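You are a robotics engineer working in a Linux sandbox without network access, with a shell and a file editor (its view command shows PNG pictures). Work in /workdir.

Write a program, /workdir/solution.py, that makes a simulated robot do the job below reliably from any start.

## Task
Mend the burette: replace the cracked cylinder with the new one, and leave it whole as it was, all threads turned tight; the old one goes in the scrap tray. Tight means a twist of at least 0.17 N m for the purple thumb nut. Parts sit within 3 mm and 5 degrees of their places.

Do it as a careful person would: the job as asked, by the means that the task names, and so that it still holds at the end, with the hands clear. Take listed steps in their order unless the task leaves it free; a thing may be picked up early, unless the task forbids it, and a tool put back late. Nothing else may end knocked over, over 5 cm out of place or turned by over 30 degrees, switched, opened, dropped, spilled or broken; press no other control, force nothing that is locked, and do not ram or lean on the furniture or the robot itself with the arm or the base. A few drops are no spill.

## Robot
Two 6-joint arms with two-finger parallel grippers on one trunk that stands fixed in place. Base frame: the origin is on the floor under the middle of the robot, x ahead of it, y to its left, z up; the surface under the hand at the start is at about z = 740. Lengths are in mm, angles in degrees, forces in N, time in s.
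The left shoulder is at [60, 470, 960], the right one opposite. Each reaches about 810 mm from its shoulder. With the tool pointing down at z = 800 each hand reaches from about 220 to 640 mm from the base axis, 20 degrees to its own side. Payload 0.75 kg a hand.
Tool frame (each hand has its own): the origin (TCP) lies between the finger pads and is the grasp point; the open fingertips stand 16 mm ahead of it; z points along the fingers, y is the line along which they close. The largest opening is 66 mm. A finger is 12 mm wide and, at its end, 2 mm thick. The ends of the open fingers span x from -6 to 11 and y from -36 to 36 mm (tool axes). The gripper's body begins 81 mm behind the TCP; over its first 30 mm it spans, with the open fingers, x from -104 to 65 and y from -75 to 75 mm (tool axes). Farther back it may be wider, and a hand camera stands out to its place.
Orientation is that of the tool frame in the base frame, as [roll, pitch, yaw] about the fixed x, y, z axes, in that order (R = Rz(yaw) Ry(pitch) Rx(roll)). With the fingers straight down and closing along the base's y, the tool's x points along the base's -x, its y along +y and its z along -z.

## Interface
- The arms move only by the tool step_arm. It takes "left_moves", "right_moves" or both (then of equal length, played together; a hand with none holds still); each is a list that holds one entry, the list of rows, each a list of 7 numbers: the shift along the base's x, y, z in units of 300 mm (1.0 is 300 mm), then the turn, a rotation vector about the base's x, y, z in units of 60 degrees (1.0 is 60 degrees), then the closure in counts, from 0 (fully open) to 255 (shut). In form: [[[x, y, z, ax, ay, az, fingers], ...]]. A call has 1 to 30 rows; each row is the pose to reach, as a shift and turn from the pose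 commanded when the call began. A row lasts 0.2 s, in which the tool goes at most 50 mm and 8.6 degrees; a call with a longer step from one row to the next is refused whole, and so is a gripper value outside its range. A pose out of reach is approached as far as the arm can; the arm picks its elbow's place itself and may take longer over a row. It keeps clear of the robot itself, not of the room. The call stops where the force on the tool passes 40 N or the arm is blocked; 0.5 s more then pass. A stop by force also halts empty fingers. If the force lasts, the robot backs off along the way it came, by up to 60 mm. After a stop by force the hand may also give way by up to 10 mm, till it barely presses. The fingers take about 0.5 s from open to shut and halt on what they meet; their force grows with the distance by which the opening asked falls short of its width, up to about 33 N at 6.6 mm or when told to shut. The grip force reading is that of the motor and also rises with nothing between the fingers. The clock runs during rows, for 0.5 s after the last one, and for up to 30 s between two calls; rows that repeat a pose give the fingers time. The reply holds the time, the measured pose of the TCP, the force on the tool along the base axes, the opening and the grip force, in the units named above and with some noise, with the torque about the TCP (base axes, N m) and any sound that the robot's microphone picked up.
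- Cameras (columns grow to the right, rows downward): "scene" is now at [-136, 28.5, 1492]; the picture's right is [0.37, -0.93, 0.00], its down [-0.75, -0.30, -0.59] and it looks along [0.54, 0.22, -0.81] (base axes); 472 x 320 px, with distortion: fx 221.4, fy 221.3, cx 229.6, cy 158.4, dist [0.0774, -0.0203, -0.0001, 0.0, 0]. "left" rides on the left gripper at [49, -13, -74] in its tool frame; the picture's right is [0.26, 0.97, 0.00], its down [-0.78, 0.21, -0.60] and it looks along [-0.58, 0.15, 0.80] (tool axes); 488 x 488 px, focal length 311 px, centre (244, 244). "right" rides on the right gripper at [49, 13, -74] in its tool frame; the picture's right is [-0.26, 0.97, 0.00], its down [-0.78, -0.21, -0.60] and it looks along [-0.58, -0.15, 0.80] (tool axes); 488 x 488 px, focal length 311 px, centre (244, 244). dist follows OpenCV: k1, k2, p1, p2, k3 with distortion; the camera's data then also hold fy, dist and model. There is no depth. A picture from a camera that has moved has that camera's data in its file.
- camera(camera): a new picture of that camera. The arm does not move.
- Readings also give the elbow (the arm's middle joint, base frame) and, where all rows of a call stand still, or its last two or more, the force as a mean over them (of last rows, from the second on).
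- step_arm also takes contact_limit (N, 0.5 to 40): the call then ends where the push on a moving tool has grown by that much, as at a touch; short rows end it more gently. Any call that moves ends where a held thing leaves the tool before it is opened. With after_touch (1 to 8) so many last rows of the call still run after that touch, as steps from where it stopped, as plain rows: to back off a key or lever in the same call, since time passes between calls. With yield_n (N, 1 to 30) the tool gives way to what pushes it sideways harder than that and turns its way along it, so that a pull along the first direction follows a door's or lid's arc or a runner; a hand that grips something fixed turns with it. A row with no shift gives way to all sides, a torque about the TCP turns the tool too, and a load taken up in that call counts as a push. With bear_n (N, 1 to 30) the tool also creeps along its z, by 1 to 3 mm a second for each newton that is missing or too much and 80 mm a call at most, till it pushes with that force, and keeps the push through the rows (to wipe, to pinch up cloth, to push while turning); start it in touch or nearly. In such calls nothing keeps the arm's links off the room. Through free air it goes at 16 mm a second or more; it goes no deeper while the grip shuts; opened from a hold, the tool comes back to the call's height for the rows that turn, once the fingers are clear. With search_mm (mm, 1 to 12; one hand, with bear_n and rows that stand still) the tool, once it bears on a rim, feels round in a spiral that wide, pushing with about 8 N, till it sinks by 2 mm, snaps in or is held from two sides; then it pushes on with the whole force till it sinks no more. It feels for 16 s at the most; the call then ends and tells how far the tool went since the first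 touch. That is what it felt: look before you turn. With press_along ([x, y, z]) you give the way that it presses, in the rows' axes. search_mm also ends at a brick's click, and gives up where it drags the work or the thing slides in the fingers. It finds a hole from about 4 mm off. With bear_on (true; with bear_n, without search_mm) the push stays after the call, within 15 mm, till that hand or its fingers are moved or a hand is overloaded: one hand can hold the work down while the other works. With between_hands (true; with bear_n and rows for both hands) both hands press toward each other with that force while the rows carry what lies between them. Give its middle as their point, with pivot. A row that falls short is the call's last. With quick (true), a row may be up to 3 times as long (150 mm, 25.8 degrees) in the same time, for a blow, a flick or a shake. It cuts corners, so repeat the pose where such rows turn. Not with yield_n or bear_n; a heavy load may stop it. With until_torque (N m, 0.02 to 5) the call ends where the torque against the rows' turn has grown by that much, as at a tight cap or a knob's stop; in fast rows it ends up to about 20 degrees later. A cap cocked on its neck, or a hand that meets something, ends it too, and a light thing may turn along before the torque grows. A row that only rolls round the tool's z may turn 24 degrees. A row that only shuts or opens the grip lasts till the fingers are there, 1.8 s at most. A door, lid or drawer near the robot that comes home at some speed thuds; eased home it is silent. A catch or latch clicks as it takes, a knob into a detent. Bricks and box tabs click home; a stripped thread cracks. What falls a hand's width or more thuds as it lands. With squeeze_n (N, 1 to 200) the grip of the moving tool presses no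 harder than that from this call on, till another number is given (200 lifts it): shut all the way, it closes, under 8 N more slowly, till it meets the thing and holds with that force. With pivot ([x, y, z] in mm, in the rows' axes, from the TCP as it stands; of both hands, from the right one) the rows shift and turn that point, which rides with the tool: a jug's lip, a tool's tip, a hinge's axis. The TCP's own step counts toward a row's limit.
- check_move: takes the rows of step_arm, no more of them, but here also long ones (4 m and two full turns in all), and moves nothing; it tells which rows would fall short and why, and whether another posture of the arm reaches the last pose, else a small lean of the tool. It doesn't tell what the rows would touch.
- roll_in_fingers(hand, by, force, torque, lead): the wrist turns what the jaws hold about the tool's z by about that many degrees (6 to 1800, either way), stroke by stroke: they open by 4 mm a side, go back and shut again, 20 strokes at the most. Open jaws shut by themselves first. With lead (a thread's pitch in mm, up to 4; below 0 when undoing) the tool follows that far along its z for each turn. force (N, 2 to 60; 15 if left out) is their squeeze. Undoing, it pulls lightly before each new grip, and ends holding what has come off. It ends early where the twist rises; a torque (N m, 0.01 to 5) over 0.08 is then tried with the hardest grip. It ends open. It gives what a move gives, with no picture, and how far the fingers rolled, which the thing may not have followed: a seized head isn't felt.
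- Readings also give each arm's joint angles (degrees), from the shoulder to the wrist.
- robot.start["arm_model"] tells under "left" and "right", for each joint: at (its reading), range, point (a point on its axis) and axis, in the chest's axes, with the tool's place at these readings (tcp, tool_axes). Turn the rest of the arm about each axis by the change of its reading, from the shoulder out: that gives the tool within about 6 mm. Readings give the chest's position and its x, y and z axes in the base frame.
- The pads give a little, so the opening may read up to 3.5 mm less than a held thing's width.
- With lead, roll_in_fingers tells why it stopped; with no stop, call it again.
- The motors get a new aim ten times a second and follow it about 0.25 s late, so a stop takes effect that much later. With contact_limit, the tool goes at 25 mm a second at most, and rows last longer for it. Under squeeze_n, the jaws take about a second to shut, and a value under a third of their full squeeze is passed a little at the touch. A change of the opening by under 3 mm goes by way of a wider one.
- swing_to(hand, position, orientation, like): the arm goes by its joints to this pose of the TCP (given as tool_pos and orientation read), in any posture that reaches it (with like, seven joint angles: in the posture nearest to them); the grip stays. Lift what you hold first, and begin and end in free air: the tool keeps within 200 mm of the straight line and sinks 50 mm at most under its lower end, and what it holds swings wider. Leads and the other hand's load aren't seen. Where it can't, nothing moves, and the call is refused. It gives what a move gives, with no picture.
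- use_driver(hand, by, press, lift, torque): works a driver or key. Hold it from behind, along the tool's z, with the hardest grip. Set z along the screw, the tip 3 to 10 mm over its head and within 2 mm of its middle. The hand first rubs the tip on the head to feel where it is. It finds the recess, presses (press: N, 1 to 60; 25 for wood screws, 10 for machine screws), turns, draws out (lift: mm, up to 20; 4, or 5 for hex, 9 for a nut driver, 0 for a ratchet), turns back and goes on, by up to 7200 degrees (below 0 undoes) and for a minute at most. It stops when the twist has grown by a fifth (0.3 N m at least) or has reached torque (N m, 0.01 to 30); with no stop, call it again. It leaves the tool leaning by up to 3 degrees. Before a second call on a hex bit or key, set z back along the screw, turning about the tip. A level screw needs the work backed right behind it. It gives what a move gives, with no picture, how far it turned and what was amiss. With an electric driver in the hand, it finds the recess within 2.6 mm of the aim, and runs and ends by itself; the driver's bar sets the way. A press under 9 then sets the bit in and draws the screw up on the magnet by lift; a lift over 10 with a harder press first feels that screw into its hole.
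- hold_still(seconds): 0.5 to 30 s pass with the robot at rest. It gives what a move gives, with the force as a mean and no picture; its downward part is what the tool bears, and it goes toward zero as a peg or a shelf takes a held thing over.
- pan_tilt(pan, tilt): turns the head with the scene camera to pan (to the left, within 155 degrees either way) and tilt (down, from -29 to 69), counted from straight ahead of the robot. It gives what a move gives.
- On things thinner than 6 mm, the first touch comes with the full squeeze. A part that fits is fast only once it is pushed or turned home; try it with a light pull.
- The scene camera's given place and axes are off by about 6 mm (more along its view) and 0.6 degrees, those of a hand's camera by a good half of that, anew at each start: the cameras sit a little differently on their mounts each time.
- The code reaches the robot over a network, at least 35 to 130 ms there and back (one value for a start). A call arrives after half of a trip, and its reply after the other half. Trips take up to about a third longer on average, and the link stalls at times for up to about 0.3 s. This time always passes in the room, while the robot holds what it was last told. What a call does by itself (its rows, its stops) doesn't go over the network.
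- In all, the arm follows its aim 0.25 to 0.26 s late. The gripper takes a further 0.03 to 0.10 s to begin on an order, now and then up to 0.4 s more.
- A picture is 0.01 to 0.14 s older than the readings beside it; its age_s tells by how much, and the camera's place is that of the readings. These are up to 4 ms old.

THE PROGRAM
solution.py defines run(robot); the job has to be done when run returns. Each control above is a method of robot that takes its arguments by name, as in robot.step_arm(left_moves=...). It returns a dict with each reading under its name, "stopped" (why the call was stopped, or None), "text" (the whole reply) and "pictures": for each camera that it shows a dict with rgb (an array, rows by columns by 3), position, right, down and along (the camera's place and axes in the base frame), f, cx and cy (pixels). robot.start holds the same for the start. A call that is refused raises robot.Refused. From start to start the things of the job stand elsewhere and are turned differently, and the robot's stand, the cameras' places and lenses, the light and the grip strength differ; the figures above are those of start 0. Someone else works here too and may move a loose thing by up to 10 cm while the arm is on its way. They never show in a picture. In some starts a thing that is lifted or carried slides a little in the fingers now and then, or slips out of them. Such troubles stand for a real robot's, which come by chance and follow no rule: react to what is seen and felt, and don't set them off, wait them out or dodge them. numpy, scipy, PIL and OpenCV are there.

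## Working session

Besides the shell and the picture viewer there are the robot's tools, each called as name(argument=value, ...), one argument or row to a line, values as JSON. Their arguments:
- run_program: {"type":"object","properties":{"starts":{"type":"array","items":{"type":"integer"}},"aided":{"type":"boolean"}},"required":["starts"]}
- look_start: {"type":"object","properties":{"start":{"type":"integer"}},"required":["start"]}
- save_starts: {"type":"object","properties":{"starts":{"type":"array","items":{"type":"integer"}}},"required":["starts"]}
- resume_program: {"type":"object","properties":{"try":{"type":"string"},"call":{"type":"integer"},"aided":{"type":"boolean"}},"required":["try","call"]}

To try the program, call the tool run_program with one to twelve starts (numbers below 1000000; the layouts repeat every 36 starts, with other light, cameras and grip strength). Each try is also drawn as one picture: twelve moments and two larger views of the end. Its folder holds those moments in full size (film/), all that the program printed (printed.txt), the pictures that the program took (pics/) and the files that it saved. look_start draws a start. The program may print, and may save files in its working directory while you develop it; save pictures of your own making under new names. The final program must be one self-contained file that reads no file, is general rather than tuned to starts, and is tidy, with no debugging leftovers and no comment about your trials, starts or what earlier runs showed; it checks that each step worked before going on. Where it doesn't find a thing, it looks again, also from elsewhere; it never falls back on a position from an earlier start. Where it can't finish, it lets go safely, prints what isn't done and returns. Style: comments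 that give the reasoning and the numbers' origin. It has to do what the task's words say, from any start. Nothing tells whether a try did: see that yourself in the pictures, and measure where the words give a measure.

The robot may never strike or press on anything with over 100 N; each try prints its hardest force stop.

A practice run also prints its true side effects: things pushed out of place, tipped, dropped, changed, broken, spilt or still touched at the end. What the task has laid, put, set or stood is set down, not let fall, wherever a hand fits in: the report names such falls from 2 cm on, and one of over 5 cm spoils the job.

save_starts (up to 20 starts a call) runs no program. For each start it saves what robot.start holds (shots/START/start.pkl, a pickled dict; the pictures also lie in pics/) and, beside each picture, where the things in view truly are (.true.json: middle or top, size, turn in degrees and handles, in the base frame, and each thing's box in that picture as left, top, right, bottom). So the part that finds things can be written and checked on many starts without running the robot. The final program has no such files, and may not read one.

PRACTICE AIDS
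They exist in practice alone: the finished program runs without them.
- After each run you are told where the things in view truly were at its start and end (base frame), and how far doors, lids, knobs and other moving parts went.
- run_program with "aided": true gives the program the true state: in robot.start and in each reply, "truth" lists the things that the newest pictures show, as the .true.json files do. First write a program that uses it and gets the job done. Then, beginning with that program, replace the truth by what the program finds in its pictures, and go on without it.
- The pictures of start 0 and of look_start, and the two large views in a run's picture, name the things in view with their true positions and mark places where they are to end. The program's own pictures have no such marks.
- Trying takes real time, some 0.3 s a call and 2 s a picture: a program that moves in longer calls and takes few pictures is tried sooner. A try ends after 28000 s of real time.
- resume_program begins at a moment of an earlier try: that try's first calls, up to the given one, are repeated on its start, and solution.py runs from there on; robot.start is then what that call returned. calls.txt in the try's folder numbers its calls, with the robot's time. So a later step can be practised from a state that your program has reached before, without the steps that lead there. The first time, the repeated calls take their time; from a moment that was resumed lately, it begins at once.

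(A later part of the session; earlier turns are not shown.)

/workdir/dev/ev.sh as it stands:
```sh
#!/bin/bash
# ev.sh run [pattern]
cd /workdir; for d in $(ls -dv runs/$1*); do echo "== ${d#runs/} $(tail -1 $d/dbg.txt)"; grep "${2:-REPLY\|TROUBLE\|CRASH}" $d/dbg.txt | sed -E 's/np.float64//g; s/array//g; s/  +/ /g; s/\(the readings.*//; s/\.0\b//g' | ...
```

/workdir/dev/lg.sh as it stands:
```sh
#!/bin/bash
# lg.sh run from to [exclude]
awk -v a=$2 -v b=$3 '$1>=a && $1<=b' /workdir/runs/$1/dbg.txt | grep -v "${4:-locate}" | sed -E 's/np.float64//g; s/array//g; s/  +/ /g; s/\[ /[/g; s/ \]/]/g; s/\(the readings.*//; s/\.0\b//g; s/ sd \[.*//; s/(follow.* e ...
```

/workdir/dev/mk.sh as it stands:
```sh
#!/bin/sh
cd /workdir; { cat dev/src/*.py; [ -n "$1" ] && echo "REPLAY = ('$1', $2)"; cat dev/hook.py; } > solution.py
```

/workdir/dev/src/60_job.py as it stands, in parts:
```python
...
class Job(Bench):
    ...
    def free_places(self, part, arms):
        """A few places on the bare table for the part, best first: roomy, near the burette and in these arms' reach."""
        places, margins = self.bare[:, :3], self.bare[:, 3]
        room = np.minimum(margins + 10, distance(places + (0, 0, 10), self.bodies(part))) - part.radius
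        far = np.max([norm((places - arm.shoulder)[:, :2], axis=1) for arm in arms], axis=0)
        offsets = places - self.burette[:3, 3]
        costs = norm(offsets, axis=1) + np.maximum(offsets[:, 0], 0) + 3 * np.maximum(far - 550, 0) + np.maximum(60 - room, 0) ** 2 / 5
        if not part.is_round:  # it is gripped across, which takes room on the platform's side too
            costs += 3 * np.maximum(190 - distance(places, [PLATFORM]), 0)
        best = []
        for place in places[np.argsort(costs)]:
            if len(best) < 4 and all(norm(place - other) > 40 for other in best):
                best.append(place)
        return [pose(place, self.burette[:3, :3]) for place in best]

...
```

```bash
cd /workdir && sed -i 's/costs += 3 \* np.maximum(190/costs += 6 * np.maximum(190/' dev/src/60_job.py && dev/mk.sh && grep -h -m1 "measure new cyl" runs/030*/dbg.txt | sed -E 's/  +/ /g' | cut -c1-100; rm -rf runs/01[0-6]* runs/00*; du -sh runs
```

```text
16 29s measure new cylinder pic 7 [ -2.17 -17.49 -0.08 -0. -0. 0. ] share 0.00 0 [256.78 171.85 -0.0
16 29s measure new cylinder pic 7 [-1.35 -3.01 0.96 -0. -0. 0. ] share 0.90 80 [ 108.42 -157.01 0.97
16 29s measure new cylinder pic 7 [-0.64 -3.88 0.85 -0. -0. 0. ] share 0.94 92 [-50.67 121.79 0.86 -
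16 28s measure new cylinder pic 7 [-2.34 0.8 0.89 0. 0. -0. ] share 0.95 88 [ -55.27 -156.86 0.9 0. 
16 28s measure new cylinder pic 7 [-5.43 1.05 0.74 -0. -0. 0. ] share 0.98 90 [ 87.54 -173.23 0.75 -
16 27s measure new cylinder pic 7 [-0.38 -0.77 1.05 0. -0. -0. ] share 0.89 82 [ 64.35 -121.62 1.06 
16 28s measure new cylinder pic 7 [ 3.25 2.03 1.06 -0. -0. 0. ] share 0.93 85 [-96.84 -49.12 1.07 -0
27 47s measure new cylinder pic 12 [-1.62 -0.43 0.66 -0. 0. 0. ] share 0.96 87 [ 38.37 -254.74 0.67 
16 30s measure new cylinder pic 7 [ 0.14 -1.56 0.89 -0. 0. 0. ] share 0.93 88 [ 57.23 115.45 0.9 0. 
16 29s measure new cylinder pic 7 [-1.29 -2.3 0.63 -0. 0. 0. ] share 0.96 89 [ 49.96 -205.62 0.64 -0
16 29s measure new cylinder pic 7 [-2.45 -2.12 0.92 -0. -0. 0. ] share 0.97 91 [ 69.95 -220.83 0.93 
16 28s measure new cylinder pic 7 [ -0.12 -11.84 0.67 -0. 0. -0. ] share 0.11 10 [ 18.7 -312.61 0.68
8.3G	runs
```

run_program(
  starts=[4010,5000,5001,5002,5003,5004,5005,5006,5007,5008,5009,5010],
)

```text
start 4010: the program ran to its end; ended at 438 s after 216 calls; force stops 0; side effects: none; picture: runs/031_start4010/film.png
truly, at the start (base frame, mm): new cylinder middle [524.0, 133.0, 770.0], turned 24.0 degrees; valve head middle [450.0, 170.0, 841.0], turned -90.0 degrees; purple thumb nut middle [450.0, 214.0, 850.0], turned -90.0 degrees; purple thumb nut middle [450.0, 126.0, 850.0], turned -90.0 degrees; cracked cylinder middle [450.0, 170.0, 798.0], turned -90.0 degrees; scrap top [350.0, -10.0, 744.0], turned -90.0 degrees; scrap tray middle [350.0, -10.0, 754.0], turned -90.0 degrees; burette leaflet middle [747.0, 143.0, 873.0], turned -91.0 degrees; folded purple works t-shirt middle [457.0, 655.0, 769.0], turned -89.0 degrees
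truly, at the end (base frame, mm): new cylinder middle [524.0, 133.0, 770.0], turned 24.0 degrees; valve head middle [450.0, 170.0, 841.0], turned -90.0 degrees; purple thumb nut middle [436.0, 324.0, 747.0], turned -141.0 degrees; purple thumb nut middle [305.0, 157.0, 747.0], turned 135.0 degrees; cracked cylinder middle [450.0, 170.0, 798.0], turned -90.0 degrees; scrap top [350.0, -10.0, 744.0], turned -90.0 degrees; folded purple works t-shirt middle [457.0, 655.0, 769.0], turned -89.0 degrees; folded purple works t-shirt middle [452.0, 657.0, 749.0], turned -91.0 degrees
Trying again: the valve head is not between the fingers.
Trying again: the cracked cylinder is not where it was.
Trying again: the cracked cylinder is not where it was.
Trying again: the cracked cylinder is not where it was.
Giving up: the cracked cylinder is not where it was. Not done: put the cracked cylinder in the scrap tray; fit the new cylinder; turn its scale to the front; put the valve head back; put the left thumb nut back and tighten it; put the right thumb nut back and tighten it.

start 5000: the program ran to its end; ended at 726 s after 447 calls; force stops 0; side effects: none; picture: runs/031_start5000/film.png
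truly, at the start (base frame, mm): new cylinder middle [558.0, 235.0, 770.0], turned 141.0 degrees; valve head middle [500.0, 120.0, 841.0], turned -90.0 degrees; purple thumb nut middle [500.0, 164.0, 850.0], turned -90.0 degrees; purple thumb nut middle [500.0, 76.0, 850.0], turned -90.0 degrees; cracked cylinder middle [500.0, 120.0, 798.0], turned -90.0 degrees; scrap top [400.0, -60.0, 744.0], turned -90.0 degrees; scrap tray middle [400.0, -60.0, 754.0], turned -90.0 degrees
truly, at the end (base frame, mm): new cylinder middle [500.0, 119.0, 798.0], turned -91.0 degrees; valve head middle [500.0, 120.0, 841.0], turned -91.0 degrees; purple thumb nut middle [500.0, 164.0, 850.0], turned 115.0 degrees; purple thumb nut middle [500.0, 76.0, 850.0], turned 50.0 degrees; cracked cylinder middle [401.0, -62.0, 774.0], turned -65.0 degrees; scrap top [400.0, -60.0, 744.0], turned -90.0 degrees; folded purple works t-shirt middle [507.0, 605.0, 769.0], turned -89.0 degrees; folded purple works t-shirt middle [502.0, 607.0, 749.0], turned -91.0 degrees
The burette is mended.

start 5001: the program ran to its end; ended at 823 s after 481 calls; force stops 1, the hardest at 46 N; side effects: none; picture: runs/031_start5001/film.png
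truly, at the start (base frame, mm): new cylinder middle [500.0, -185.0, 770.0], turned 85.0 degrees; valve head middle [450.0, 20.0, 841.0], turned -90.0 degrees; purple thumb nut middle [450.0, 64.0, 850.0], turned -90.0 degrees; purple thumb nut middle [450.0, -24.0, 850.0], turned -90.0 degrees; cracked cylinder middle [450.0, 20.0, 798.0], turned -90.0 degrees; scrap top [383.0, -129.0, 744.0], turned 76.0 degrees; scrap tray middle [383.0, -129.0, 754.0], turned 76.0 degrees
truly, at the end (base frame, mm): new cylinder middle [449.0, 20.0, 798.0], turned -90.0 degrees; valve head middle [450.0, 20.0, 841.0], turned -91.0 degrees; purple thumb nut middle [450.0, 64.0, 850.0], turned 98.0 degrees; purple thumb nut middle [450.0, -24.0, 850.0], turned -131.0 degrees; cracked cylinder middle [383.0, -128.0, 774.0], turned -148.0 degrees; scrap top [383.0, -129.0, 744.0], turned 76.0 degrees; folded purple works t-shirt middle [457.0, 505.0, 769.0], turned -89.0 degrees; folded purple works t-shirt middle [452.0, 507.0, 749.0], turned -91.0 degrees; scrap tray middle [383.0, -129.0, 754.0], turned 76.0 degrees
Trying again: the right arm was stopped: stopped in row 10 (right hand): the held thing left the tool; the commanded pose is now the measured one.
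The burette is mended.

start 5002: the program ran to its end; ended at 673 s after 409 calls; force stops 0; side effects: none; picture: runs/031_start5002/film.png
truly, at the start (base frame, mm): new cylinder middle [521.0, -101.0, 770.0], turned -19.0 degrees; valve head middle [450.0, 120.0, 841.0], turned -90.0 degrees; purple thumb nut middle [450.0, 164.0, 850.0], turned -90.0 degrees; purple thumb nut middle [450.0, 76.0, 850.0], turned -90.0 degrees; cracked cylinder middle [450.0, 120.0, 798.0], turned -90.0 degrees; scrap top [404.0, -43.0, 744.0], turned 32.0 degrees; scrap tray middle [404.0, -43.0, 754.0], turned 32.0 degrees; burette leaflet middle [703.0, 58.0, 873.0], turned -84.0 degrees
truly, at the end (base frame, mm): new cylinder middle [450.0, 120.0, 798.0], turned -90.0 degrees; valve head middle [450.0, 120.0, 841.0], turned -90.0 degrees; purple thumb nut middle [450.0, 164.0, 850.0], turned 93.0 degrees; purple thumb nut middle [450.0, 76.0, 850.0], turned 69.0 degrees; cracked cylinder middle [403.0, -45.0, 774.0], turned -44.0 degrees; scrap top [404.0, -43.0, 744.0], turned 32.0 degrees; folded purple works t-shirt middle [457.0, 605.0, 769.0], turned -89.0 degrees; folded purple works t-shirt middle [452.0, 607.0, 749.0], turned -91.0 degrees
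The burette is mended.

start 5003: the program ran to its end; ended at 820 s after 502 calls; force stops 0; side effects: none; picture: runs/031_start5003/film.png
truly, at the start (base frame, mm): new cylinder middle [316.0, -55.0, 770.0], turned -67.0 degrees; valve head middle [450.0, 20.0, 841.0], turned -90.0 degrees; purple thumb nut middle [450.0, 64.0, 850.0], turned -90.0 degrees; purple thumb nut middle [450.0, -24.0, 850.0], turned -90.0 degrees; cracked cylinder middle [450.0, 20.0, 798.0], turned -90.0 degrees; scrap top [350.0, -160.0, 744.0], turned -90.0 degrees; scrap tray middle [350.0, -160.0, 754.0], turned -90.0 degrees; burette leaflet middle [675.0, 26.0, 873.0], turned -69.0 degrees
truly, at the end (base frame, mm): new cylinder middle [449.0, 20.0, 798.0], turned -89.0 degrees; valve head middle [450.0, 19.0, 841.0], turned -90.0 degrees; purple thumb nut middle [450.0, 64.0, 850.0], turned 81.0 degrees; purple thumb nut middle [450.0, -24.0, 850.0], turned 170.0 degrees; cracked cylinder middle [350.0, -159.0, 774.0], turned -121.0 degrees; scrap top [350.0, -160.0, 744.0], turned -90.0 degrees; folded purple works t-shirt middle [457.0, 505.0, 769.0], turned -89.0 degrees; folded purple works t-shirt middle [452.0, 507.0, 749.0], turned -91.0 degrees; scrap tray middle [350.0, -160.0, 754.0], turned -90.0 degrees
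The burette is mended.

start 5004: the program ran to its end; ended at 675 s after 415 calls; force stops 0; side effects: none; picture: runs/031_start5004/film.png
truly, at the start (base frame, mm): new cylinder middle [361.0, 49.0, 770.0], turned -40.0 degrees; valve head middle [450.0, 170.0, 841.0], turned -90.0 degrees; purple thumb nut middle [450.0, 214.0, 850.0], turned -90.0 degrees; purple thumb nut middle [450.0, 126.0, 850.0], turned -90.0 degrees; cracked cylinder middle [450.0, 170.0, 798.0], turned -90.0 degrees; scrap top [570.0, 68.0, 744.0], turned 89.0 degrees; scrap tray middle [570.0, 68.0, 754.0], turned 89.0 degrees
truly, at the end (base frame, mm): valve head middle [450.0, 170.0, 841.0], turned -91.0 degrees; purple thumb nut middle [450.0, 214.0, 850.0], turned 84.0 degrees; purple thumb nut middle [450.0, 126.0, 850.0], turned 75.0 degrees; cracked cylinder middle [570.0, 67.0, 774.0], turned -44.0 degrees; scrap top [570.0, 68.0, 744.0], turned 89.0 degrees; folded purple works t-shirt middle [457.0, 655.0, 769.0], turned -89.0 degrees; folded purple works t-shirt middle [452.0, 657.0, 749.0], turned -91.0 degrees
The burette is mended.

start 5005: the program ran to its end; ended at 997 s after 566 calls; force stops 0; side effects: none; picture: runs/031_start5005/film.png
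truly, at the start (base frame, mm): new cylinder middle [362.0, -96.0, 770.0], turned -20.0 degrees; valve head middle [450.0, 20.0, 841.0], turned -90.0 degrees; purple thumb nut middle [450.0, 64.0, 850.0], turned -90.0 degrees; purple thumb nut middle [450.0, -24.0, 850.0], turned -90.0 degrees; cracked cylinder middle [450.0, 20.0, 798.0], turned -90.0 degrees; scrap top [530.0, -177.0, 744.0], turned 166.0 degrees; scrap tray middle [530.0, -177.0, 754.0], turned 166.0 degrees
truly, at the end (base frame, mm): new cylinder middle [450.0, 20.0, 798.0], turned -92.0 degrees; valve head middle [450.0, 19.0, 841.0], turned -91.0 degrees; purple thumb nut middle [450.0, 64.0, 850.0], turned 78.0 degrees; purple thumb nut middle [450.0, -24.0, 850.0], turned 109.0 degrees; cracked cylinder middle [530.0, -176.0, 774.0], turned -135.0 degrees; scrap top [530.0, -177.0, 744.0], turned 166.0 degrees; folded purple works t-shirt middle [457.0, 505.0, 769.0], turned -89.0 degrees; folded purple works t-shirt middle [452.0, 507.0, 749.0], turned -91.0 degrees; scrap tray middle [530.0, -177.0, 754.0], turned 166.0 degrees
Trying again: the right arm was stopped: stopped in row 9 (right hand): the held thing left the tool; the commanded pose is now the measured one.
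Trying again: the new cylinder is not where it was.
Trying again: the new cylinder is not where it was.
Trying again: the right arm was stopped: stopped in row 9 (right hand): the held thing left the tool; the commanded pose is now the measured one.
Trying again: the new cylinder is not where it was.
The burette is mended.

start 5006: the program ran to its end; ended at 681 s after 406 calls; force stops 0; side effects: none; picture: runs/031_start5006/film.png
truly, at the start (base frame, mm): new cylinder middle [469.0, -82.0, 770.0], turned -156.0 degrees; valve head middle [500.0, 170.0, 841.0], turned -90.0 degrees; purple thumb nut middle [500.0, 214.0, 850.0], turned -90.0 degrees; purple thumb nut middle [500.0, 126.0, 850.0], turned -90.0 degrees; cracked cylinder middle [500.0, 170.0, 798.0], turned -90.0 degrees; scrap top [434.0, 20.0, 744.0], turned 158.0 degrees; scrap tray middle [434.0, 20.0, 754.0], turned 158.0 degrees
truly, at the end (base frame, mm): new cylinder middle [500.0, 170.0, 798.0], turned -92.0 degrees; valve head middle [500.0, 170.0, 841.0], turned -91.0 degrees; purple thumb nut middle [500.0, 214.0, 850.0], turned 99.0 degrees; purple thumb nut middle [500.0, 126.0, 850.0], turned 86.0 degrees; cracked cylinder middle [435.0, 19.0, 774.0], turned -66.0 degrees; scrap top [434.0, 20.0, 744.0], turned 158.0 degrees; folded purple works t-shirt middle [507.0, 655.0, 769.0], turned -89.0 degrees; folded purple works t-shirt middle [502.0, 657.0, 749.0], turned -91.0 degrees
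The burette is mended.

start 5007: the program ran to its end; ended at 680 s after 407 calls; force stops 0; side effects: none; picture: runs/031_start5007/film.png
truly, at the start (base frame, mm): new cylinder middle [375.0, 179.0, 770.0], turned 80.0 degrees; valve head middle [450.0, 120.0, 841.0], turned -90.0 degrees; purple thumb nut middle [450.0, 164.0, 850.0], turned -90.0 degrees; purple thumb nut middle [450.0, 76.0, 850.0], turned -90.0 degrees; cracked cylinder middle [450.0, 120.0, 798.0], turned -90.0 degrees; scrap top [389.0, -32.0, 744.0], turned -129.0 degrees; scrap tray middle [389.0, -32.0, 754.0], turned -129.0 degrees
truly, at the end (base frame, mm): new cylinder middle [450.0, 120.0, 798.0], turned -90.0 degrees; valve head middle [450.0, 119.0, 841.0], turned -91.0 degrees; purple thumb nut middle [450.0, 164.0, 850.0], turned 100.0 degrees; purple thumb nut middle [450.0, 76.0, 850.0], turned 86.0 degrees; cracked cylinder middle [390.0, -34.0, 774.0], turned -53.0 degrees; scrap top [389.0, -32.0, 744.0], turned -129.0 degrees; folded purple works t-shirt middle [457.0, 605.0, 769.0], turned -89.0 degrees; folded purple works t-shirt middle [452.0, 607.0, 749.0], turned -91.0 degrees
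The burette is mended.

start 5008: the program ran to its end; ended at 870 s after 531 calls; force stops 0; side effects: none; picture: runs/031_start5008/film.png
truly, at the start (base frame, mm): new cylinder middle [345.0, 105.0, 770.0], turned -72.0 degrees; valve head middle [450.0, 20.0, 841.0], turned -90.0 degrees; purple thumb nut middle [450.0, 64.0, 850.0], turned -90.0 degrees; purple thumb nut middle [450.0, -24.0, 850.0], turned -90.0 degrees; cracked cylinder middle [450.0, 20.0, 798.0], turned -90.0 degrees; scrap top [391.0, -125.0, 744.0], turned 136.0 degrees; scrap tray middle [391.0, -125.0, 754.0], turned 136.0 degrees; burette leaflet middle [662.0, 5.0, 873.0], turned -96.0 degrees
truly, at the end (base frame, mm): new cylinder middle [450.0, 19.0, 798.0], turned -91.0 degrees; valve head middle [450.0, 20.0, 841.0], turned -91.0 degrees; purple thumb nut middle [450.0, 64.0, 850.0], turned 80.0 degrees; purple thumb nut middle [450.0, -24.0, 850.0], turned 12.0 degrees; cracked cylinder middle [389.0, -126.0, 774.0], turned -176.0 degrees; scrap top [389.0, -127.0, 744.0], turned 137.0 degrees; folded purple works t-shirt middle [457.0, 505.0, 769.0], turned -89.0 degrees; folded purple works t-shirt middle [452.0, 507.0, 749.0], turned -91.0 degrees; scrap tray middle [389.0, -127.0, 754.0], turned 137.0 degrees
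Trying again: the right arm was stopped: stopped in row 13 (right hand): the held thing left the tool; the commanded pose is now the measured one.
Trying again: no grip on the cracked cylinder is free and in reach.
Trying again: no grip on the cracked cylinder is free and in reach.
Trying again: the right thumb nut is not where it was.
Trying again: the right thumb nut is not where it was.
The burette is mended.

start 5009: the program ran to its end; ended at 715 s after 429 calls; force stops 0; side effects: none; picture: runs/031_start5009/film.png
truly, at the start (base frame, mm): new cylinder middle [466.0, -73.0, 770.0], turned 120.0 degrees; valve head middle [450.0, 120.0, 841.0], turned -90.0 degrees; purple thumb nut middle [450.0, 164.0, 850.0], turned -90.0 degrees; purple thumb nut middle [450.0, 76.0, 850.0], turned -90.0 degrees; cracked cylinder middle [450.0, 120.0, 798.0], turned -90.0 degrees; scrap top [350.0, -60.0, 744.0], turned -90.0 degrees; scrap tray middle [350.0, -60.0, 754.0], turned -90.0 degrees; folded purple works t-shirt middle [457.0, 605.0, 769.0], turned -89.0 degrees
truly, at the end (base frame, mm): valve head middle [450.0, 119.0, 841.0], turned -91.0 degrees; purple thumb nut middle [450.0, 164.0, 850.0], turned 48.0 degrees; purple thumb nut middle [450.0, 76.0, 850.0], turned 92.0 degrees; cracked cylinder middle [350.0, -62.0, 774.0], turned -59.0 degrees; scrap top [350.0, -60.0, 744.0], turned -90.0 degrees; folded purple works t-shirt middle [457.0, 605.0, 769.0], turned -89.0 degrees; folded purple works t-shirt middle [452.0, 607.0, 749.0], turned -91.0 degrees
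Trying again: the valve head is not where it was.
The burette is mended.

start 5010: the program ran to its end; ended at 618 s after 369 calls; force stops 0; side effects: none; picture: runs/031_start5010/film.png
truly, at the start (base frame, mm): new cylinder middle [580.0, 91.0, 770.0], turned -65.0 degrees; valve head middle [450.0, 170.0, 841.0], turned -90.0 degrees; purple thumb nut middle [450.0, 214.0, 850.0], turned -90.0 degrees; purple thumb nut middle [450.0, 126.0, 850.0], turned -90.0 degrees; cracked cylinder middle [450.0, 170.0, 798.0], turned -90.0 degrees; scrap top [392.0, 25.0, 744.0], turned 60.0 degrees; scrap tray middle [392.0, 25.0, 754.0], turned 60.0 degrees; folded purple works t-shirt middle [457.0, 655.0, 769.0], turned -89.0 degrees; folded purple works t-shirt middle [452.0, 657.0, 749.0], turned -91.0 degrees; burette leaflet middle [763.0, 149.0, 873.0], turned -90.0 degrees
truly, at the end (base frame, mm): new cylinder middle [450.0, 170.0, 798.0], turned -89.0 degrees; valve head middle [449.0, 170.0, 841.0], turned -90.0 degrees; purple thumb nut middle [450.0, 214.0, 850.0], turned 97.0 degrees; purple thumb nut middle [450.0, 126.0, 850.0], turned 80.0 degrees; cracked cylinder middle [387.0, 27.0, 774.0], turned -60.0 degrees; scrap top [392.0, 25.0, 744.0], turned 60.0 degrees; folded purple works t-shirt middle [457.0, 655.0, 769.0], turned -89.0 degrees; folded purple works t-shirt middle [452.0, 657.0, 749.0], turned -91.0 degrees
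The burette is mended.
```

```bash
cd /workdir && dev/ev.sh 031_start4010 | cut -c1-150; n=$(grep -m1 -E "TROUBLE" runs/031_start4010/dbg.txt | cut -d' ' -f1); dev/lg.sh 031_start4010 $((n-3)) $((n+10)) "REPLY" 190 | cut -c1-190 | head -50
```

```text
== 031_start4010 216 438s real 564.62 cpu 40.42 pics 87
118 237s REPLY step_arm stopped in row 10 (left hand): the held thing left the tool; the commanded pose is now the measured one {'stopped in row 10 (l
120 241s TROUBLE the valve head is not between the fingers
142 299s TROUBLE the cracked cylinder is not where it was
118 237s follow left [463.6 160.2 882.3] err [0.2 0.0 -1.0] F [0, -0.4, 1.7] gap 33.8 stopped in row 10 (left hand): the held thing left the tool; the commanded pose is now the measured one
119 237s locate left pic 44 [-0.0 0.2 0.1 -0.0 -0.0 0.0] share 1.0 71
119 237s inhand valve head pic 44 [-0.3 1.5 1.9 0.4 4.5 0.2] share 0.1 61 at [1.5 0.5 120.6 4.3 0.0 -0.2] []
119 237s inhand valve head pic 44 [-0.8 1.3 0.8 0.1 7.6 0.4] share 0.1 62 at [1.4 1.1 116.8 7.4 -0.2 -0.4] []
119 237s inhand valve head pic 44 [-1.5 1.0 0.2 -0.1 2.0 0.0] share 0.2 92 at [1.2 -0.7 112.3 1.8 -0.5 -0.1] []
119 237s inhand valve head pic 44 [-0.8 -2.1 11.7 1.1 0.2 -0.0] share 0.2 85 at [-2.3 -0.6 95.8 0.0 0.7 -0.0] []
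119 237s put valve head 0.7 [375. 405. 740.]
120 241s follow left [375.9 405.5 828.3] err [0.9 0.6 -7.5] F [9.3, -1.3, -1.4] gap 30.8 
120 241s TROUBLE the valve head is not between the fingers
121 243s follow left [374.2 406.5 837.5] err [-1.6 0.9 1.1] F [-2.2, 0.6, -0.8] gap 30.8 
122 246s follow left [279.3 414.1 937.9] err [-1.0 0.5 -0.2] F [8.4, -1.6, 0.9] gap 30.8 
123 246s locate left pic 45 [0. 0. 0. 0. 0. 0.] share 0.0 0
123 246s search 45 [(0.07, ([384., 526., 740.])), (0.07, ([376., 526., 740.])), (0.06, ([380., 534., 740.]))]
124 250s follow left [318.0 330.6 938.9] err [-3.1 1.5 0.6] F [-6.8, 3.7, -5] gap 30.8 
125 250s locate left pic 46 [-0.1 -0.4 -0.3 -0.0 -0.0 0.0] share 0.9 50
125 250s search 46 [(0.11, ([392., 526., 740.])), (0.1, ([380., 534., 740.])), (0.09, ([416., 526., 740.]))]
126 255s follow left [331.9 491.7 940.8] err [-1.2 0.4 2.6] F [1.1, -1.2, 1.9] gap 30.8 
127 255s locate left pic 47 [-0.0 -0.1 0.8 -0.0 0.0 -0.0] share 0.9 185
127 255s search 47 [(0.42, ([552., 6., 740.])), (0.34, ([548., 10., 740.])), (0.34, ([544., -30., 740.]))]
127 255s measure valve head pic 47 [-0.4 -3.2 0.7 -4.6 -0.3 -1.7] share 0.4 10 [89.4 -157.1 0.8 -4.6 -0.3 -1.2] []
127 255s measure valve head pic 47 [3.7 -0.9 0.7 -7.8 2.6 4.4] share 0.4 9 [89.2 -151.2 0.7 -8.1 1.5 -10.0] []
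127 255s measure valve head pic 47 [-3.4 -6.7 1.3 0.2 -2.0 -2.0] share 0.5 15 [79.0 -196.0 1.3 0.5 -1.9 -16.5] []
127 255s measure valve head pic 47 [-6.6 -4.1 0.3 1.0 -1.8 -3.2] share 0.4 7 [83.9 -205.3 0.3 0.7 -2.0 12.2] []
127 255s measure valve head pic 47 [11.3 6.9 -0.5 -1.2 -1.4 -1.9] share 0.4 13 [89.8 -210.5 -0.5 -1.2 -1.4 -1.4] []
127 255s measure valve head pic 47 [1.5 -5.2 1.5 -1.3 -0.7 -0.8] share 0.1 3 [87.8 -194.7 1.5 -1.5 -0.4 29.6] []
128 264s follow left [393.4 54.4 942.2] err [-1.1 0.6 3.9] F [-9.3, 12.3, -3.9] gap 30.8 
129 264s locate left pic 48 [-0.0 -0.0 -0.1 -0.0 -0. 0.0] share 0.7 187
129 264s search 48 [(0.4, ([501.64, 169.76, 767.])), (0.4, ([509.6 , 165.69, 767.])), (0.34, ([509.6 , 165.69, 767.]))]
129 264s measure valve head pic 48 [2.1 -3.6 0.2 0.4 0.1 -0.3] share 0.1 16 [40.1 6.4 27.2 0.5 0.0 15.1] []
129 264s measure valve head pic 48 [-1.1 1.0 0.0 -0.9 -5.0 -1.2] share 0.4 35 [45.5 6.9 27.0 -0.8 -5.0 -0.7] []
129 264s measure valve head pic 48 [-2.4 0.9 -0.1 -0.8 0.6 5.4] share 0.2 18 [43.4 6.7 26.8 -0.9 0.4 -9.0] []
129 264s measure valve head pic 48 [5.1 -0.8 0.4 0.1 0.9 -1.4] share 0.1 11 [34.9 5.2 27.4 0.3 0.9 29.0] []
129 264s measure valve head pic 48 [7.4 -2.5 0.6 2.0 1.1 -1.2] share 0.1 8 [53.3 3.8 27.6 1.7 1.6 -30.7] []
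129 264s measure valve head pic 48 [-2.7 0.0 -0.2 0.1 -0.6 -0.3] share 0.4 20 [65.6 10.5 -0.2 0.1 -0.6 0.1] []
130 269s follow left [368.2 -29.4 940.8] err [-0.3 0.4 4.1] F [-0.2, -1.6, 0.6] gap 30.8 
```

```bash
cd /workdir && dev/lg.sh 031_start4010 130 143 "REPLY\|locate\|search" 170 | grep -v "share 0\.[0-4]" | cut -c1-170 | head; for r in 5001 5005 5008; do dev/ev.sh 031_start$r "TROUBLE\|passed its" 120; done
```

```text
130 269s follow left [368.2 -29.4 940.8] err [-0.3 0.4 4.1] F [-0.2, -1.6, 0.6] gap 30.8 
132 275s follow left [482.7 81.1 932.7] err [-1.5 -0.4 -5.4] F [11.2, -11.1, 2.3] gap 30.8 
134 281s follow left [372.6 348.0 937.2] err [0.9 -1.4 -1.0] F [10.6, -4.5, 0.8] gap 30.8 
136 285s follow left [400.0 262.6 939.2] err [-0.7 2.3 1.0] F [-3.9, 1.3, -2.9] gap 30.8 
137 285s measure valve head pic 52 [5.7 0.8 0.5 -1.0 -0.9 -0.7] share 0.5 57 [39.9 -1.2 27.5 -1.0 -0.9 -0.2] []
137 285s measure valve head pic 52 [9.6 0.2 0.7 -5.4 0.4 11.3] share 0.5 48 [39.6 -2.3 27.8 -5.4 -0.3 -3.1] []
138 291s follow left [435.4 418.0 938.9] err [1.0 -1.2 0.6] F [8.2, -1.4, 1.3] gap 30.8 
139 291s measure valve head pic 53 [0.5 -4.8 1.2 -5.9 1.6 -3.1] share 0.6 20 [34.3 -171.4 1.3 -5.9 1.6 -2.6] []
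139 291s measure valve head pic 53 [-2.6 -3.6 0.6 -3.4 -0.0 -2.1] share 0.5 13 [34.8 -121.8 0.6 -3.4 -0.0 -1.5] []
139 291s route cracked cylinder [((1.6), 'left', 0, ([361.74, -22.3]))]
== 031_start5001 481 823s real 1131.83 cpu 48.8 pics 142
149 292s TROUBLE the right arm was stopped: stopped in row 10 (right hand): the held thing left the tool; the commanded 
432 757s REPLY step_arm stopped in row 16 (right hand): the force on the tool passed its limit at 46 N 
== 031_start5005 566 997s real 1246.37 cpu 93.59 pics 156
190 345s TROUBLE the right arm was stopped: stopped in row 9 (right hand): the held thing left the tool; the commanded p
196 359s TROUBLE the new cylinder is not where it was
234 446s TROUBLE the right arm was stopped: stopped in row 9 (right hand): the held thing left the tool; the commanded p
240 463s TROUBLE the new cylinder is not where it was
== 031_start5008 531 870s real 1188.64 cpu 69.45 pics 149
165 302s TROUBLE the right arm was stopped: stopped in row 13 (right hand): the held thing left the tool; the commanded 
168 306s TROUBLE no grip on the cracked cylinder is free and in reach
411 685s TROUBLE the right thumb nut is not where it was
```

```bash
cd /workdir && dev/lg.sh 031_start5001 428 436 "REPLY\|locate\|search" 170; echo; dev/lg.sh 031_start5008 163 185 "REPLY\|locate\|search\|follow" 150 | grep -v "share 0\.[0-4]"; echo; dev/lg.sh 031_start5008 409 422 "REPLY\|locate\|follow" 150
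```

```text
429 747s follow right [441. -13.3 867.6] err [-0.1 -0.7 0.5] F [-9.2, -11.3, -3.6] gap 40.6 
430 752s follow right [442.0 -12.0 870.3] err [0.8 0.5 5.7] F [-13.8, -16.3, -3.8] gap 36.6 
431 753s follow right [441.7 -12.4 861.7] err [0.5 0.1 -2.8] F [5, 5.3, -0.8] gap 36.6 
432 757s run tool [6.9 -63.8 119.7] tilt [1.0 -0.9] q6 128.6 gap 21 1.3 [-4.1, -6, 0.7] [-0.19, 0.32, -0.0]
433 757s nut pic 139 [0.2 -0.3 -0.3 0.2 0.5 0.] share 0.9 137 height 2.3 []
435 761s follow right [440.3 -13.1 863.2] err [-0.7 -0.5 -3.8] F [12, 13.9, 1.9] gap 40.7 
436 762s follow right [440.8 -13.4 870.7] err [-0.3 -0.8 3.6] F [0.4, 0.1, 0.5] gap 40.7 

164 299s inhand cracked cylinder pic 54 [0.1 0.0 -0.0 0.0 -0.1 -0.] share 0.8 179 at [-0.1 -0.4 57.1 0.0 0.2 74.9] []
164 299s put cracked cylinder 1.6 [378.3 -123.0 744.]
165 302s TROUBLE the right arm was stopped: stopped in row 13 (right hand): the held thing left the tool; the commanded pose is now the measured one
168 306s measure cracked cylinder pic 55 [-0.5 -2.3 -0.3 -0. 0. -5.2] share 0.9 66 [-80.3 -191.2 18.7 -31.8 85.8 31.8] []
168 306s measure cracked cylinder pic 55 [-0.6 1.5 -0.2 -0. 0. 9.5] share 0.9 70 [-80.4 -191.2 18.8 -31.6 85.9 31.6] []
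168 306s route cracked cylinder [(inf, None, None, ([264.79, 45.0])), (inf, None, None, ([264.79, -194.9])), ((inf), None, None, ([248.45, 24.1])), ((
168 306s TROUBLE no grip on the cracked cylinder is free and in reach
171 317s measure cracked cylinder pic 56 [-0.8 -2.4 -0.1 -0. 0. -5.5] share 0.9 64 [-80.7 -191.1 18.9 -31.5 85.9 31.5] []
171 317s route cracked cylinder [(inf, None, None, ([264.79, 45.0])), (inf, None, None, ([264.79, -194.9])), ((inf), None, None, ([248.45, 24.1])), ((
171 317s TROUBLE no grip on the cracked cylinder is free and in reach
180 350s measure cracked cylinder pic 60 [0.0 -2.5 1.2 0. -0. -5.2] share 0.9 65 [-79.7 -191.4 20.3 -31.8 85.8 31.8] []
180 350s measure cracked cylinder pic 60 [-4.6 -3.1 0.8 0. -0. -5.3] share 0.8 36 [-34.8 -152.9 19.9 103.7 38.3 -103.7] []
180 350s measure cracked cylinder pic 60 [-3.9 -2.6 1.2 0. -0. 9.5] share 0.9 67 [-79.8 -191.4 20.3 -31.6 85.8 31.6] []
180 350s measure cracked cylinder pic 60 [-4.6 -3.1 0.9 0. -0. 9.4] share 0.8 36 [-34.7 -153.0 20. 103.8 38.1 -103.8] []
180 350s measure cracked cylinder pic 60 [2.2 0.8 0.0 0. -0. -1.0] share 0.5 29 [-114.5 -312.9 15.1 0.0 90. -0.0] []
180 350s route cracked cylinder [(inf, None, None, ([264.79, 45.0])), (inf, None, None, ([264.79, -194.9])), ((58.3), 'right', 96, ([248.45, 24.1])), 
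183 359s measure cracked cylinder pic 61 [0.0 0.6 -0.7 -0. 0. 0.0] share 0.8 136 [-79.7 -190.7 19.6 -42.1 80.1 20.] []
185 361s measure cracked cylinder pic 62 [0.4 0.1 -0.4 -0. 0. -0.0] share 0.8 190 [-79.2 -190.5 19.1 -42.1 80.2 19.9] []

411 685s measure right thumb nut pic 128 [0. 0. 0. 0. 0. 0.] share 0.0 0 [-139.6 -54.7 0.7 -0. 0. -90.] []
411 685s measure right thumb nut pic 128 [0. 0. 0. 0. 0. 0.] share 0.0 0 [-139.6 -54.7 0.7 -0. 0. -90.] []
411 685s search 128 [(0.77, ([284. , -98. , 740.0])), (0.59, ([280. , -98. , 740.0])), (0.19, ([284. , -106. , 740.0]))]
411 685s measure right thumb nut pic 128 [-0.3 0.4 0.0 0. 0. -0.] share 1.0 54 [-154.1 -122.4 0.0 0. 0. 0.9] []
411 685s measure right thumb nut pic 128 [3.6 0.5 0.0 0. 0. -0.] share 1.0 54 [-154.1 -122.3 0.0 0. -0. 0.9] []
411 685s measure right thumb nut pic 128 [-0.3 8.1 -0.2 -0. 0. -0.] share 1.0 54 [-154.1 -122.6 -0.2 -0. 0. 0.9] []
411 685s TROUBLE the right thumb nut is not where it was
412 687s route right thumb nut [((7.6), 'right', 12, ([439.1 , -21.6]))]
416 698s measure right thumb nut pic 129 [-4.8 -8.7 -0.1 0. -0. 0.] share 0.1 6 [-158.8 -131.2 -0.0 0. -0. 135.9] []
416 698s measure right thumb nut pic 129 [-4.8 -8.7 -0.1 0. -0. 0.] share 0.1 6 [-158.8 -131.2 -0.0 0. -0. 135.9] []
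416 698s search 129 [(0.02, ([280. , -122. , 740.0])), (-0.14, ([272. , -122. , 740.0])), (-0.34, ([280. , -110. , 740.0]))]
416 698s TROUBLE the right thumb nut is not where it was
419 703s measure right thumb nut pic 130 [0.6 -10.5 -0.3 0. -0. -0.] share 0.1 8 [-153.3 -132.9 -0.3 0. -0. 135.9] []
419 703s search 130 [(0.65, ([280. , -122. , 740.0])), (0.29, ([468. , 430. , 740.0])), (0.28, ([460. , 430. , 740.0]))]
419 703s measure right thumb nut pic 130 [-1.8 0.1 -0.2 0. -0. 0.] share 1.0 43 [-159.2 -146.7 -0.2 0. -0. 0.9] []
419 703s measure right thumb nut pic 130 [-1.6 -0.9 -0.4 0. -0. -0.] share 0.1 2 [19.9 407.0 -0.4 -0. -0. 0.9] []
419 703s measure right thumb nut pic 130 [-0.6 -0.9 -0.3 0. -0. 0.] share 0.1 2 [12.9 407. -0.3 -0. -0. 0.9] []
419 703s measure right thumb nut pic 130 [3.8 1.9 1.2 -0. 0. -0.] share 0.2 5 [149.5 404.0 1.2 -0. -0. 0.9] []
419 703s measure right thumb nut pic 130 [-0.6 0.6 0.0 -0. -0. -0.] share 0.0 1 [113. 406.1 0.0 -0. -0. 0.9] []
419 703s measure right thumb nut pic 130 [0. 0. 0. 0. 0. 0.] share 0.0 0 [88.2 489.1 0.0 -0. -0. 0.9] []
419 703s route right thumb nut [((5.9), 'right', 6, ([439.1 , -21.6]))]
422 709s measure right thumb nut pic 131 [-0.6 -0.3 0.6 0. 0. -0.] share 1.0 28 [-159.9 -147.1 0.4 -0. -0. 150.9] []
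```

```bash
cd /workdir && dev/lg.sh 031_start5001 408 470 "REPLY\|locate\|search\|follow" 150 | cut -c1-140 | head -36; grep -h "REPLY.*46 N" runs/031_start5001/dbg.txt | cut -c1-600
```

```text
411 702s nut pic 134 [0.1 -0.1 -0.6 -0.0 0.3 -0.] share 0.9 134 height 6.1 []
413 710s run tool [-0.5 -44.2 124.7] tilt [2.2 2.2] q6 159.3 gap 23.6 12 [2.1, 4, 4.7] [0.2, -0.15, 0.0]
414 710s nut pic 135 [-0.1 -0.5 -0.7 0.4 -0.1 -0.] share 0.8 81 height 5.4 []
416 719s run tool [-0.5 -45.3 125.2] tilt [2.2 2.2] q6 159.2 gap 23.9 14.9 [-11.2, -13.1, 0.4] [0.07, -0.35, 0.0]
417 719s nut pic 136 [0. -0.8 -0.7 0.8 0.1 0.] share 0.8 82 height 4.6 []
421 731s run tool [-0.4 -45.1 121.9] tilt [2.0 2.1] q6 159.2 gap 24.1 16 [-12.8, -15.4, 0.2] [0.12, -0.39, 0.0]
422 731s nut pic 137 [0.0 -0.6 -1.1 0.6 0.2 0.] share 0.8 86 height 3.5 []
426 743s run tool [0.1 -44.4 123.8] tilt [2.0 2.3] q6 159.2 gap 23.6 13.2 [-16.9, -17.9, 0.1] [0.19, -0.36, 0.0]
427 743s nut pic 138 [0.1 -0.5 -0.8 0.6 0.1 0.] share 0.8 80 height 2.7 []
432 757s run tool [6.9 -63.8 119.7] tilt [1.0 -0.9] q6 128.6 gap 21 1.3 [-4.1, -6, 0.7] [-0.19, 0.32, -0.0]
433 757s nut pic 139 [0.2 -0.3 -0.3 0.2 0.5 0.] share 0.9 137 height 2.3 []
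439 772s run tool [0.0 -44.3 122.] tilt [1.8 2.2] q6 159.6 gap 23.6 12 [-3.3, -3.3, 5.3] [0.01, -0.15, 0.0]
440 772s nut pic 140 [0.1 -0.4 -1.3 0.7 0.1 -0.] share 0.8 78 height 1 []
446 784s tighten tool [-0.3 -44.8 125.6] tilt [2.1 2.4] q6 -153.3 gap 23.8 33 [6.4, 8.9, -0.5] [-0.65, 0.03, 0.0]
447 785s tighten tool [-0.3 -44.7 125.6] tilt [2.0 2.4] q6 -135.5 gap 23.9 33.5 [4.5, 4.9, 0.1] [-0.68, 0.06, 0.0]
448 786s tighten tool [-0.4 -44.7 125.6] tilt [2.1 2.4] q6 -117.6 gap 23.9 33.3 [1.5, 2.6, -0.5] [-0.67, 0.22, 0.0]
449 786s tighten tool [-0.3 -44.5 125.6] tilt [2.1 2.4] q6 -99.8 gap 23.9 32.4 [6, 6, 0.2] [-0.64, 0.33, 0.0]
450 787s tighten tool [-0.2 -44.4 125.5] tilt [2.1 2.6] q6 -81.3 gap 23.9 32.9 [8.8, 10.9, 1.6] [-0.48, 0.33, 0.0]
451 788s tighten tool [-0.1 -44.3 125.6] tilt [2.1 2.6] q6 -63.7 gap 23.9 33.2 [6, 7.2, -0.1] [-0.3, 0.14, 0.0]
452 789s tighten tool [0.0 -44.3 125.6] tilt [2.1 2.6] q6 -45.6 gap 23.6 32.9 [3.4, 4.7, -0.3] [-0.24, 0.18, 0.0]
453 790s tighten tool [0.1 -44.4 125.7] tilt [2.1 2.6] q6 -27.7 gap 23.6 32.8 [3.4, 5.2, -0.1] [-0.31, 0.08, 0.0]
454 790s tighten tool [0.2 -44.5 125.8] tilt [2.2 2.6] q6 -9.6 gap 23.6 32.9 [6.2, 7.8, -0.2] [-0.37, 0.05, 0]
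455 791s tighten tool [0.2 -44.5 125.7] tilt [2.2 2.6] q6 8.3 gap 23.6 33 [4.3, 5.9, 0.2] [-0.3, -0.09, 0.0]
456 792s tighten tool [0.2 -44.6 125.7] tilt [2.2 2.5] q6 26.6 gap 23.6 32.7 [6.2, 8.3, 1.7] [-0.66, 0.14, 0.0]
457 793s tighten tool [0.2 -44.7 125.8] tilt [2.2 2.5] q6 44.3 gap 23.6 33 [7.6, 9.7, 1.2] [-0.67, 0.21, 0.0]
458 794s tighten tool [0.2 -44.8 125.8] tilt [2.2 2.5] q6 62.1 gap 23.6 32.9 [4.6, 4.9, 0.7] [-0.28, 0.08, 0.0]
459 795s tighten tool [0.2 -44.8 125.7] tilt [2.2 2.5] q6 79.9 gap 23.6 32.8 [4.1, 4.9, 1.2] [-0.22, 0.01, 0.1]
460 796s tighten tool [0.1 -44.9 125.7] tilt [2.1 2.5] q6 98.3 gap 23.6 33 [9.7, 11, 2.4] [-0.49, 0.42, 0.1]
461 797s tighten tool [0.0 -44.9 125.7] tilt [2.1 2.5] q6 105.3 gap 23.6 33.3 [-2.9, -4.3, -0.8] [-0.16, -0.07, 0.1]
462 798s tighten tool [0.1 -44.9 125.7] tilt [2.2 2.5] q6 112.1 gap 23.6 32.3 [9.5, 11.2, 3.2] [-0.4, 0.19, 0.1]
463 798s tighten tool [0.0 -44.8 125.7] tilt [2.2 2.4] q6 129.9 gap 23.6 33.1 [5, 3.9, 0.2] [-0.17, 0.05, 0.2]
464 799s tighten tool [-0.0 -44.8 125.7] tilt [2.1 2.4] q6 137.1 gap 23.5 32.7 [-6, -7.4, 0] [0, -0.29, 0.2]
465 800s tighten tool [-0.1 -44.9 125.8] tilt [2.1 2.3] q6 143.8 gap 23.5 33 [-1.5, -2.8, 0] [-0.33, 0.13, 0.2]
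466 801s tighten tool [-0.0 -44.9 125.8] tilt [2.1 2.3] q6 150.8 gap 23.5 32.6 [9.8, 11.4, 3] [-0.37, 0.21, 0.2]
467 801s nut pic 141 [0.2 -0.5 -1.0 0.6 0.3 0.] share 0.8 77 height -0.0 []
470 808s tighten tool [0.4 -44.4 123.5] tilt [2.0 2.3] q6 -154.2 gap 23.4 33.2 [0.2, -0.5, -0.4] [-0.09, -0.18, 0.2]
432 757s REPLY step_arm stopped in row 16 (right hand): the force on the tool passed its limit at 46 N (the readings are from after the stop); the commanded pose is now the measured one {'stopped in row 16 (right hand)': 'the force on the tool passed its limit at 46 N (the readings are from after the stop); the commanded pose is now the measured one'}
```

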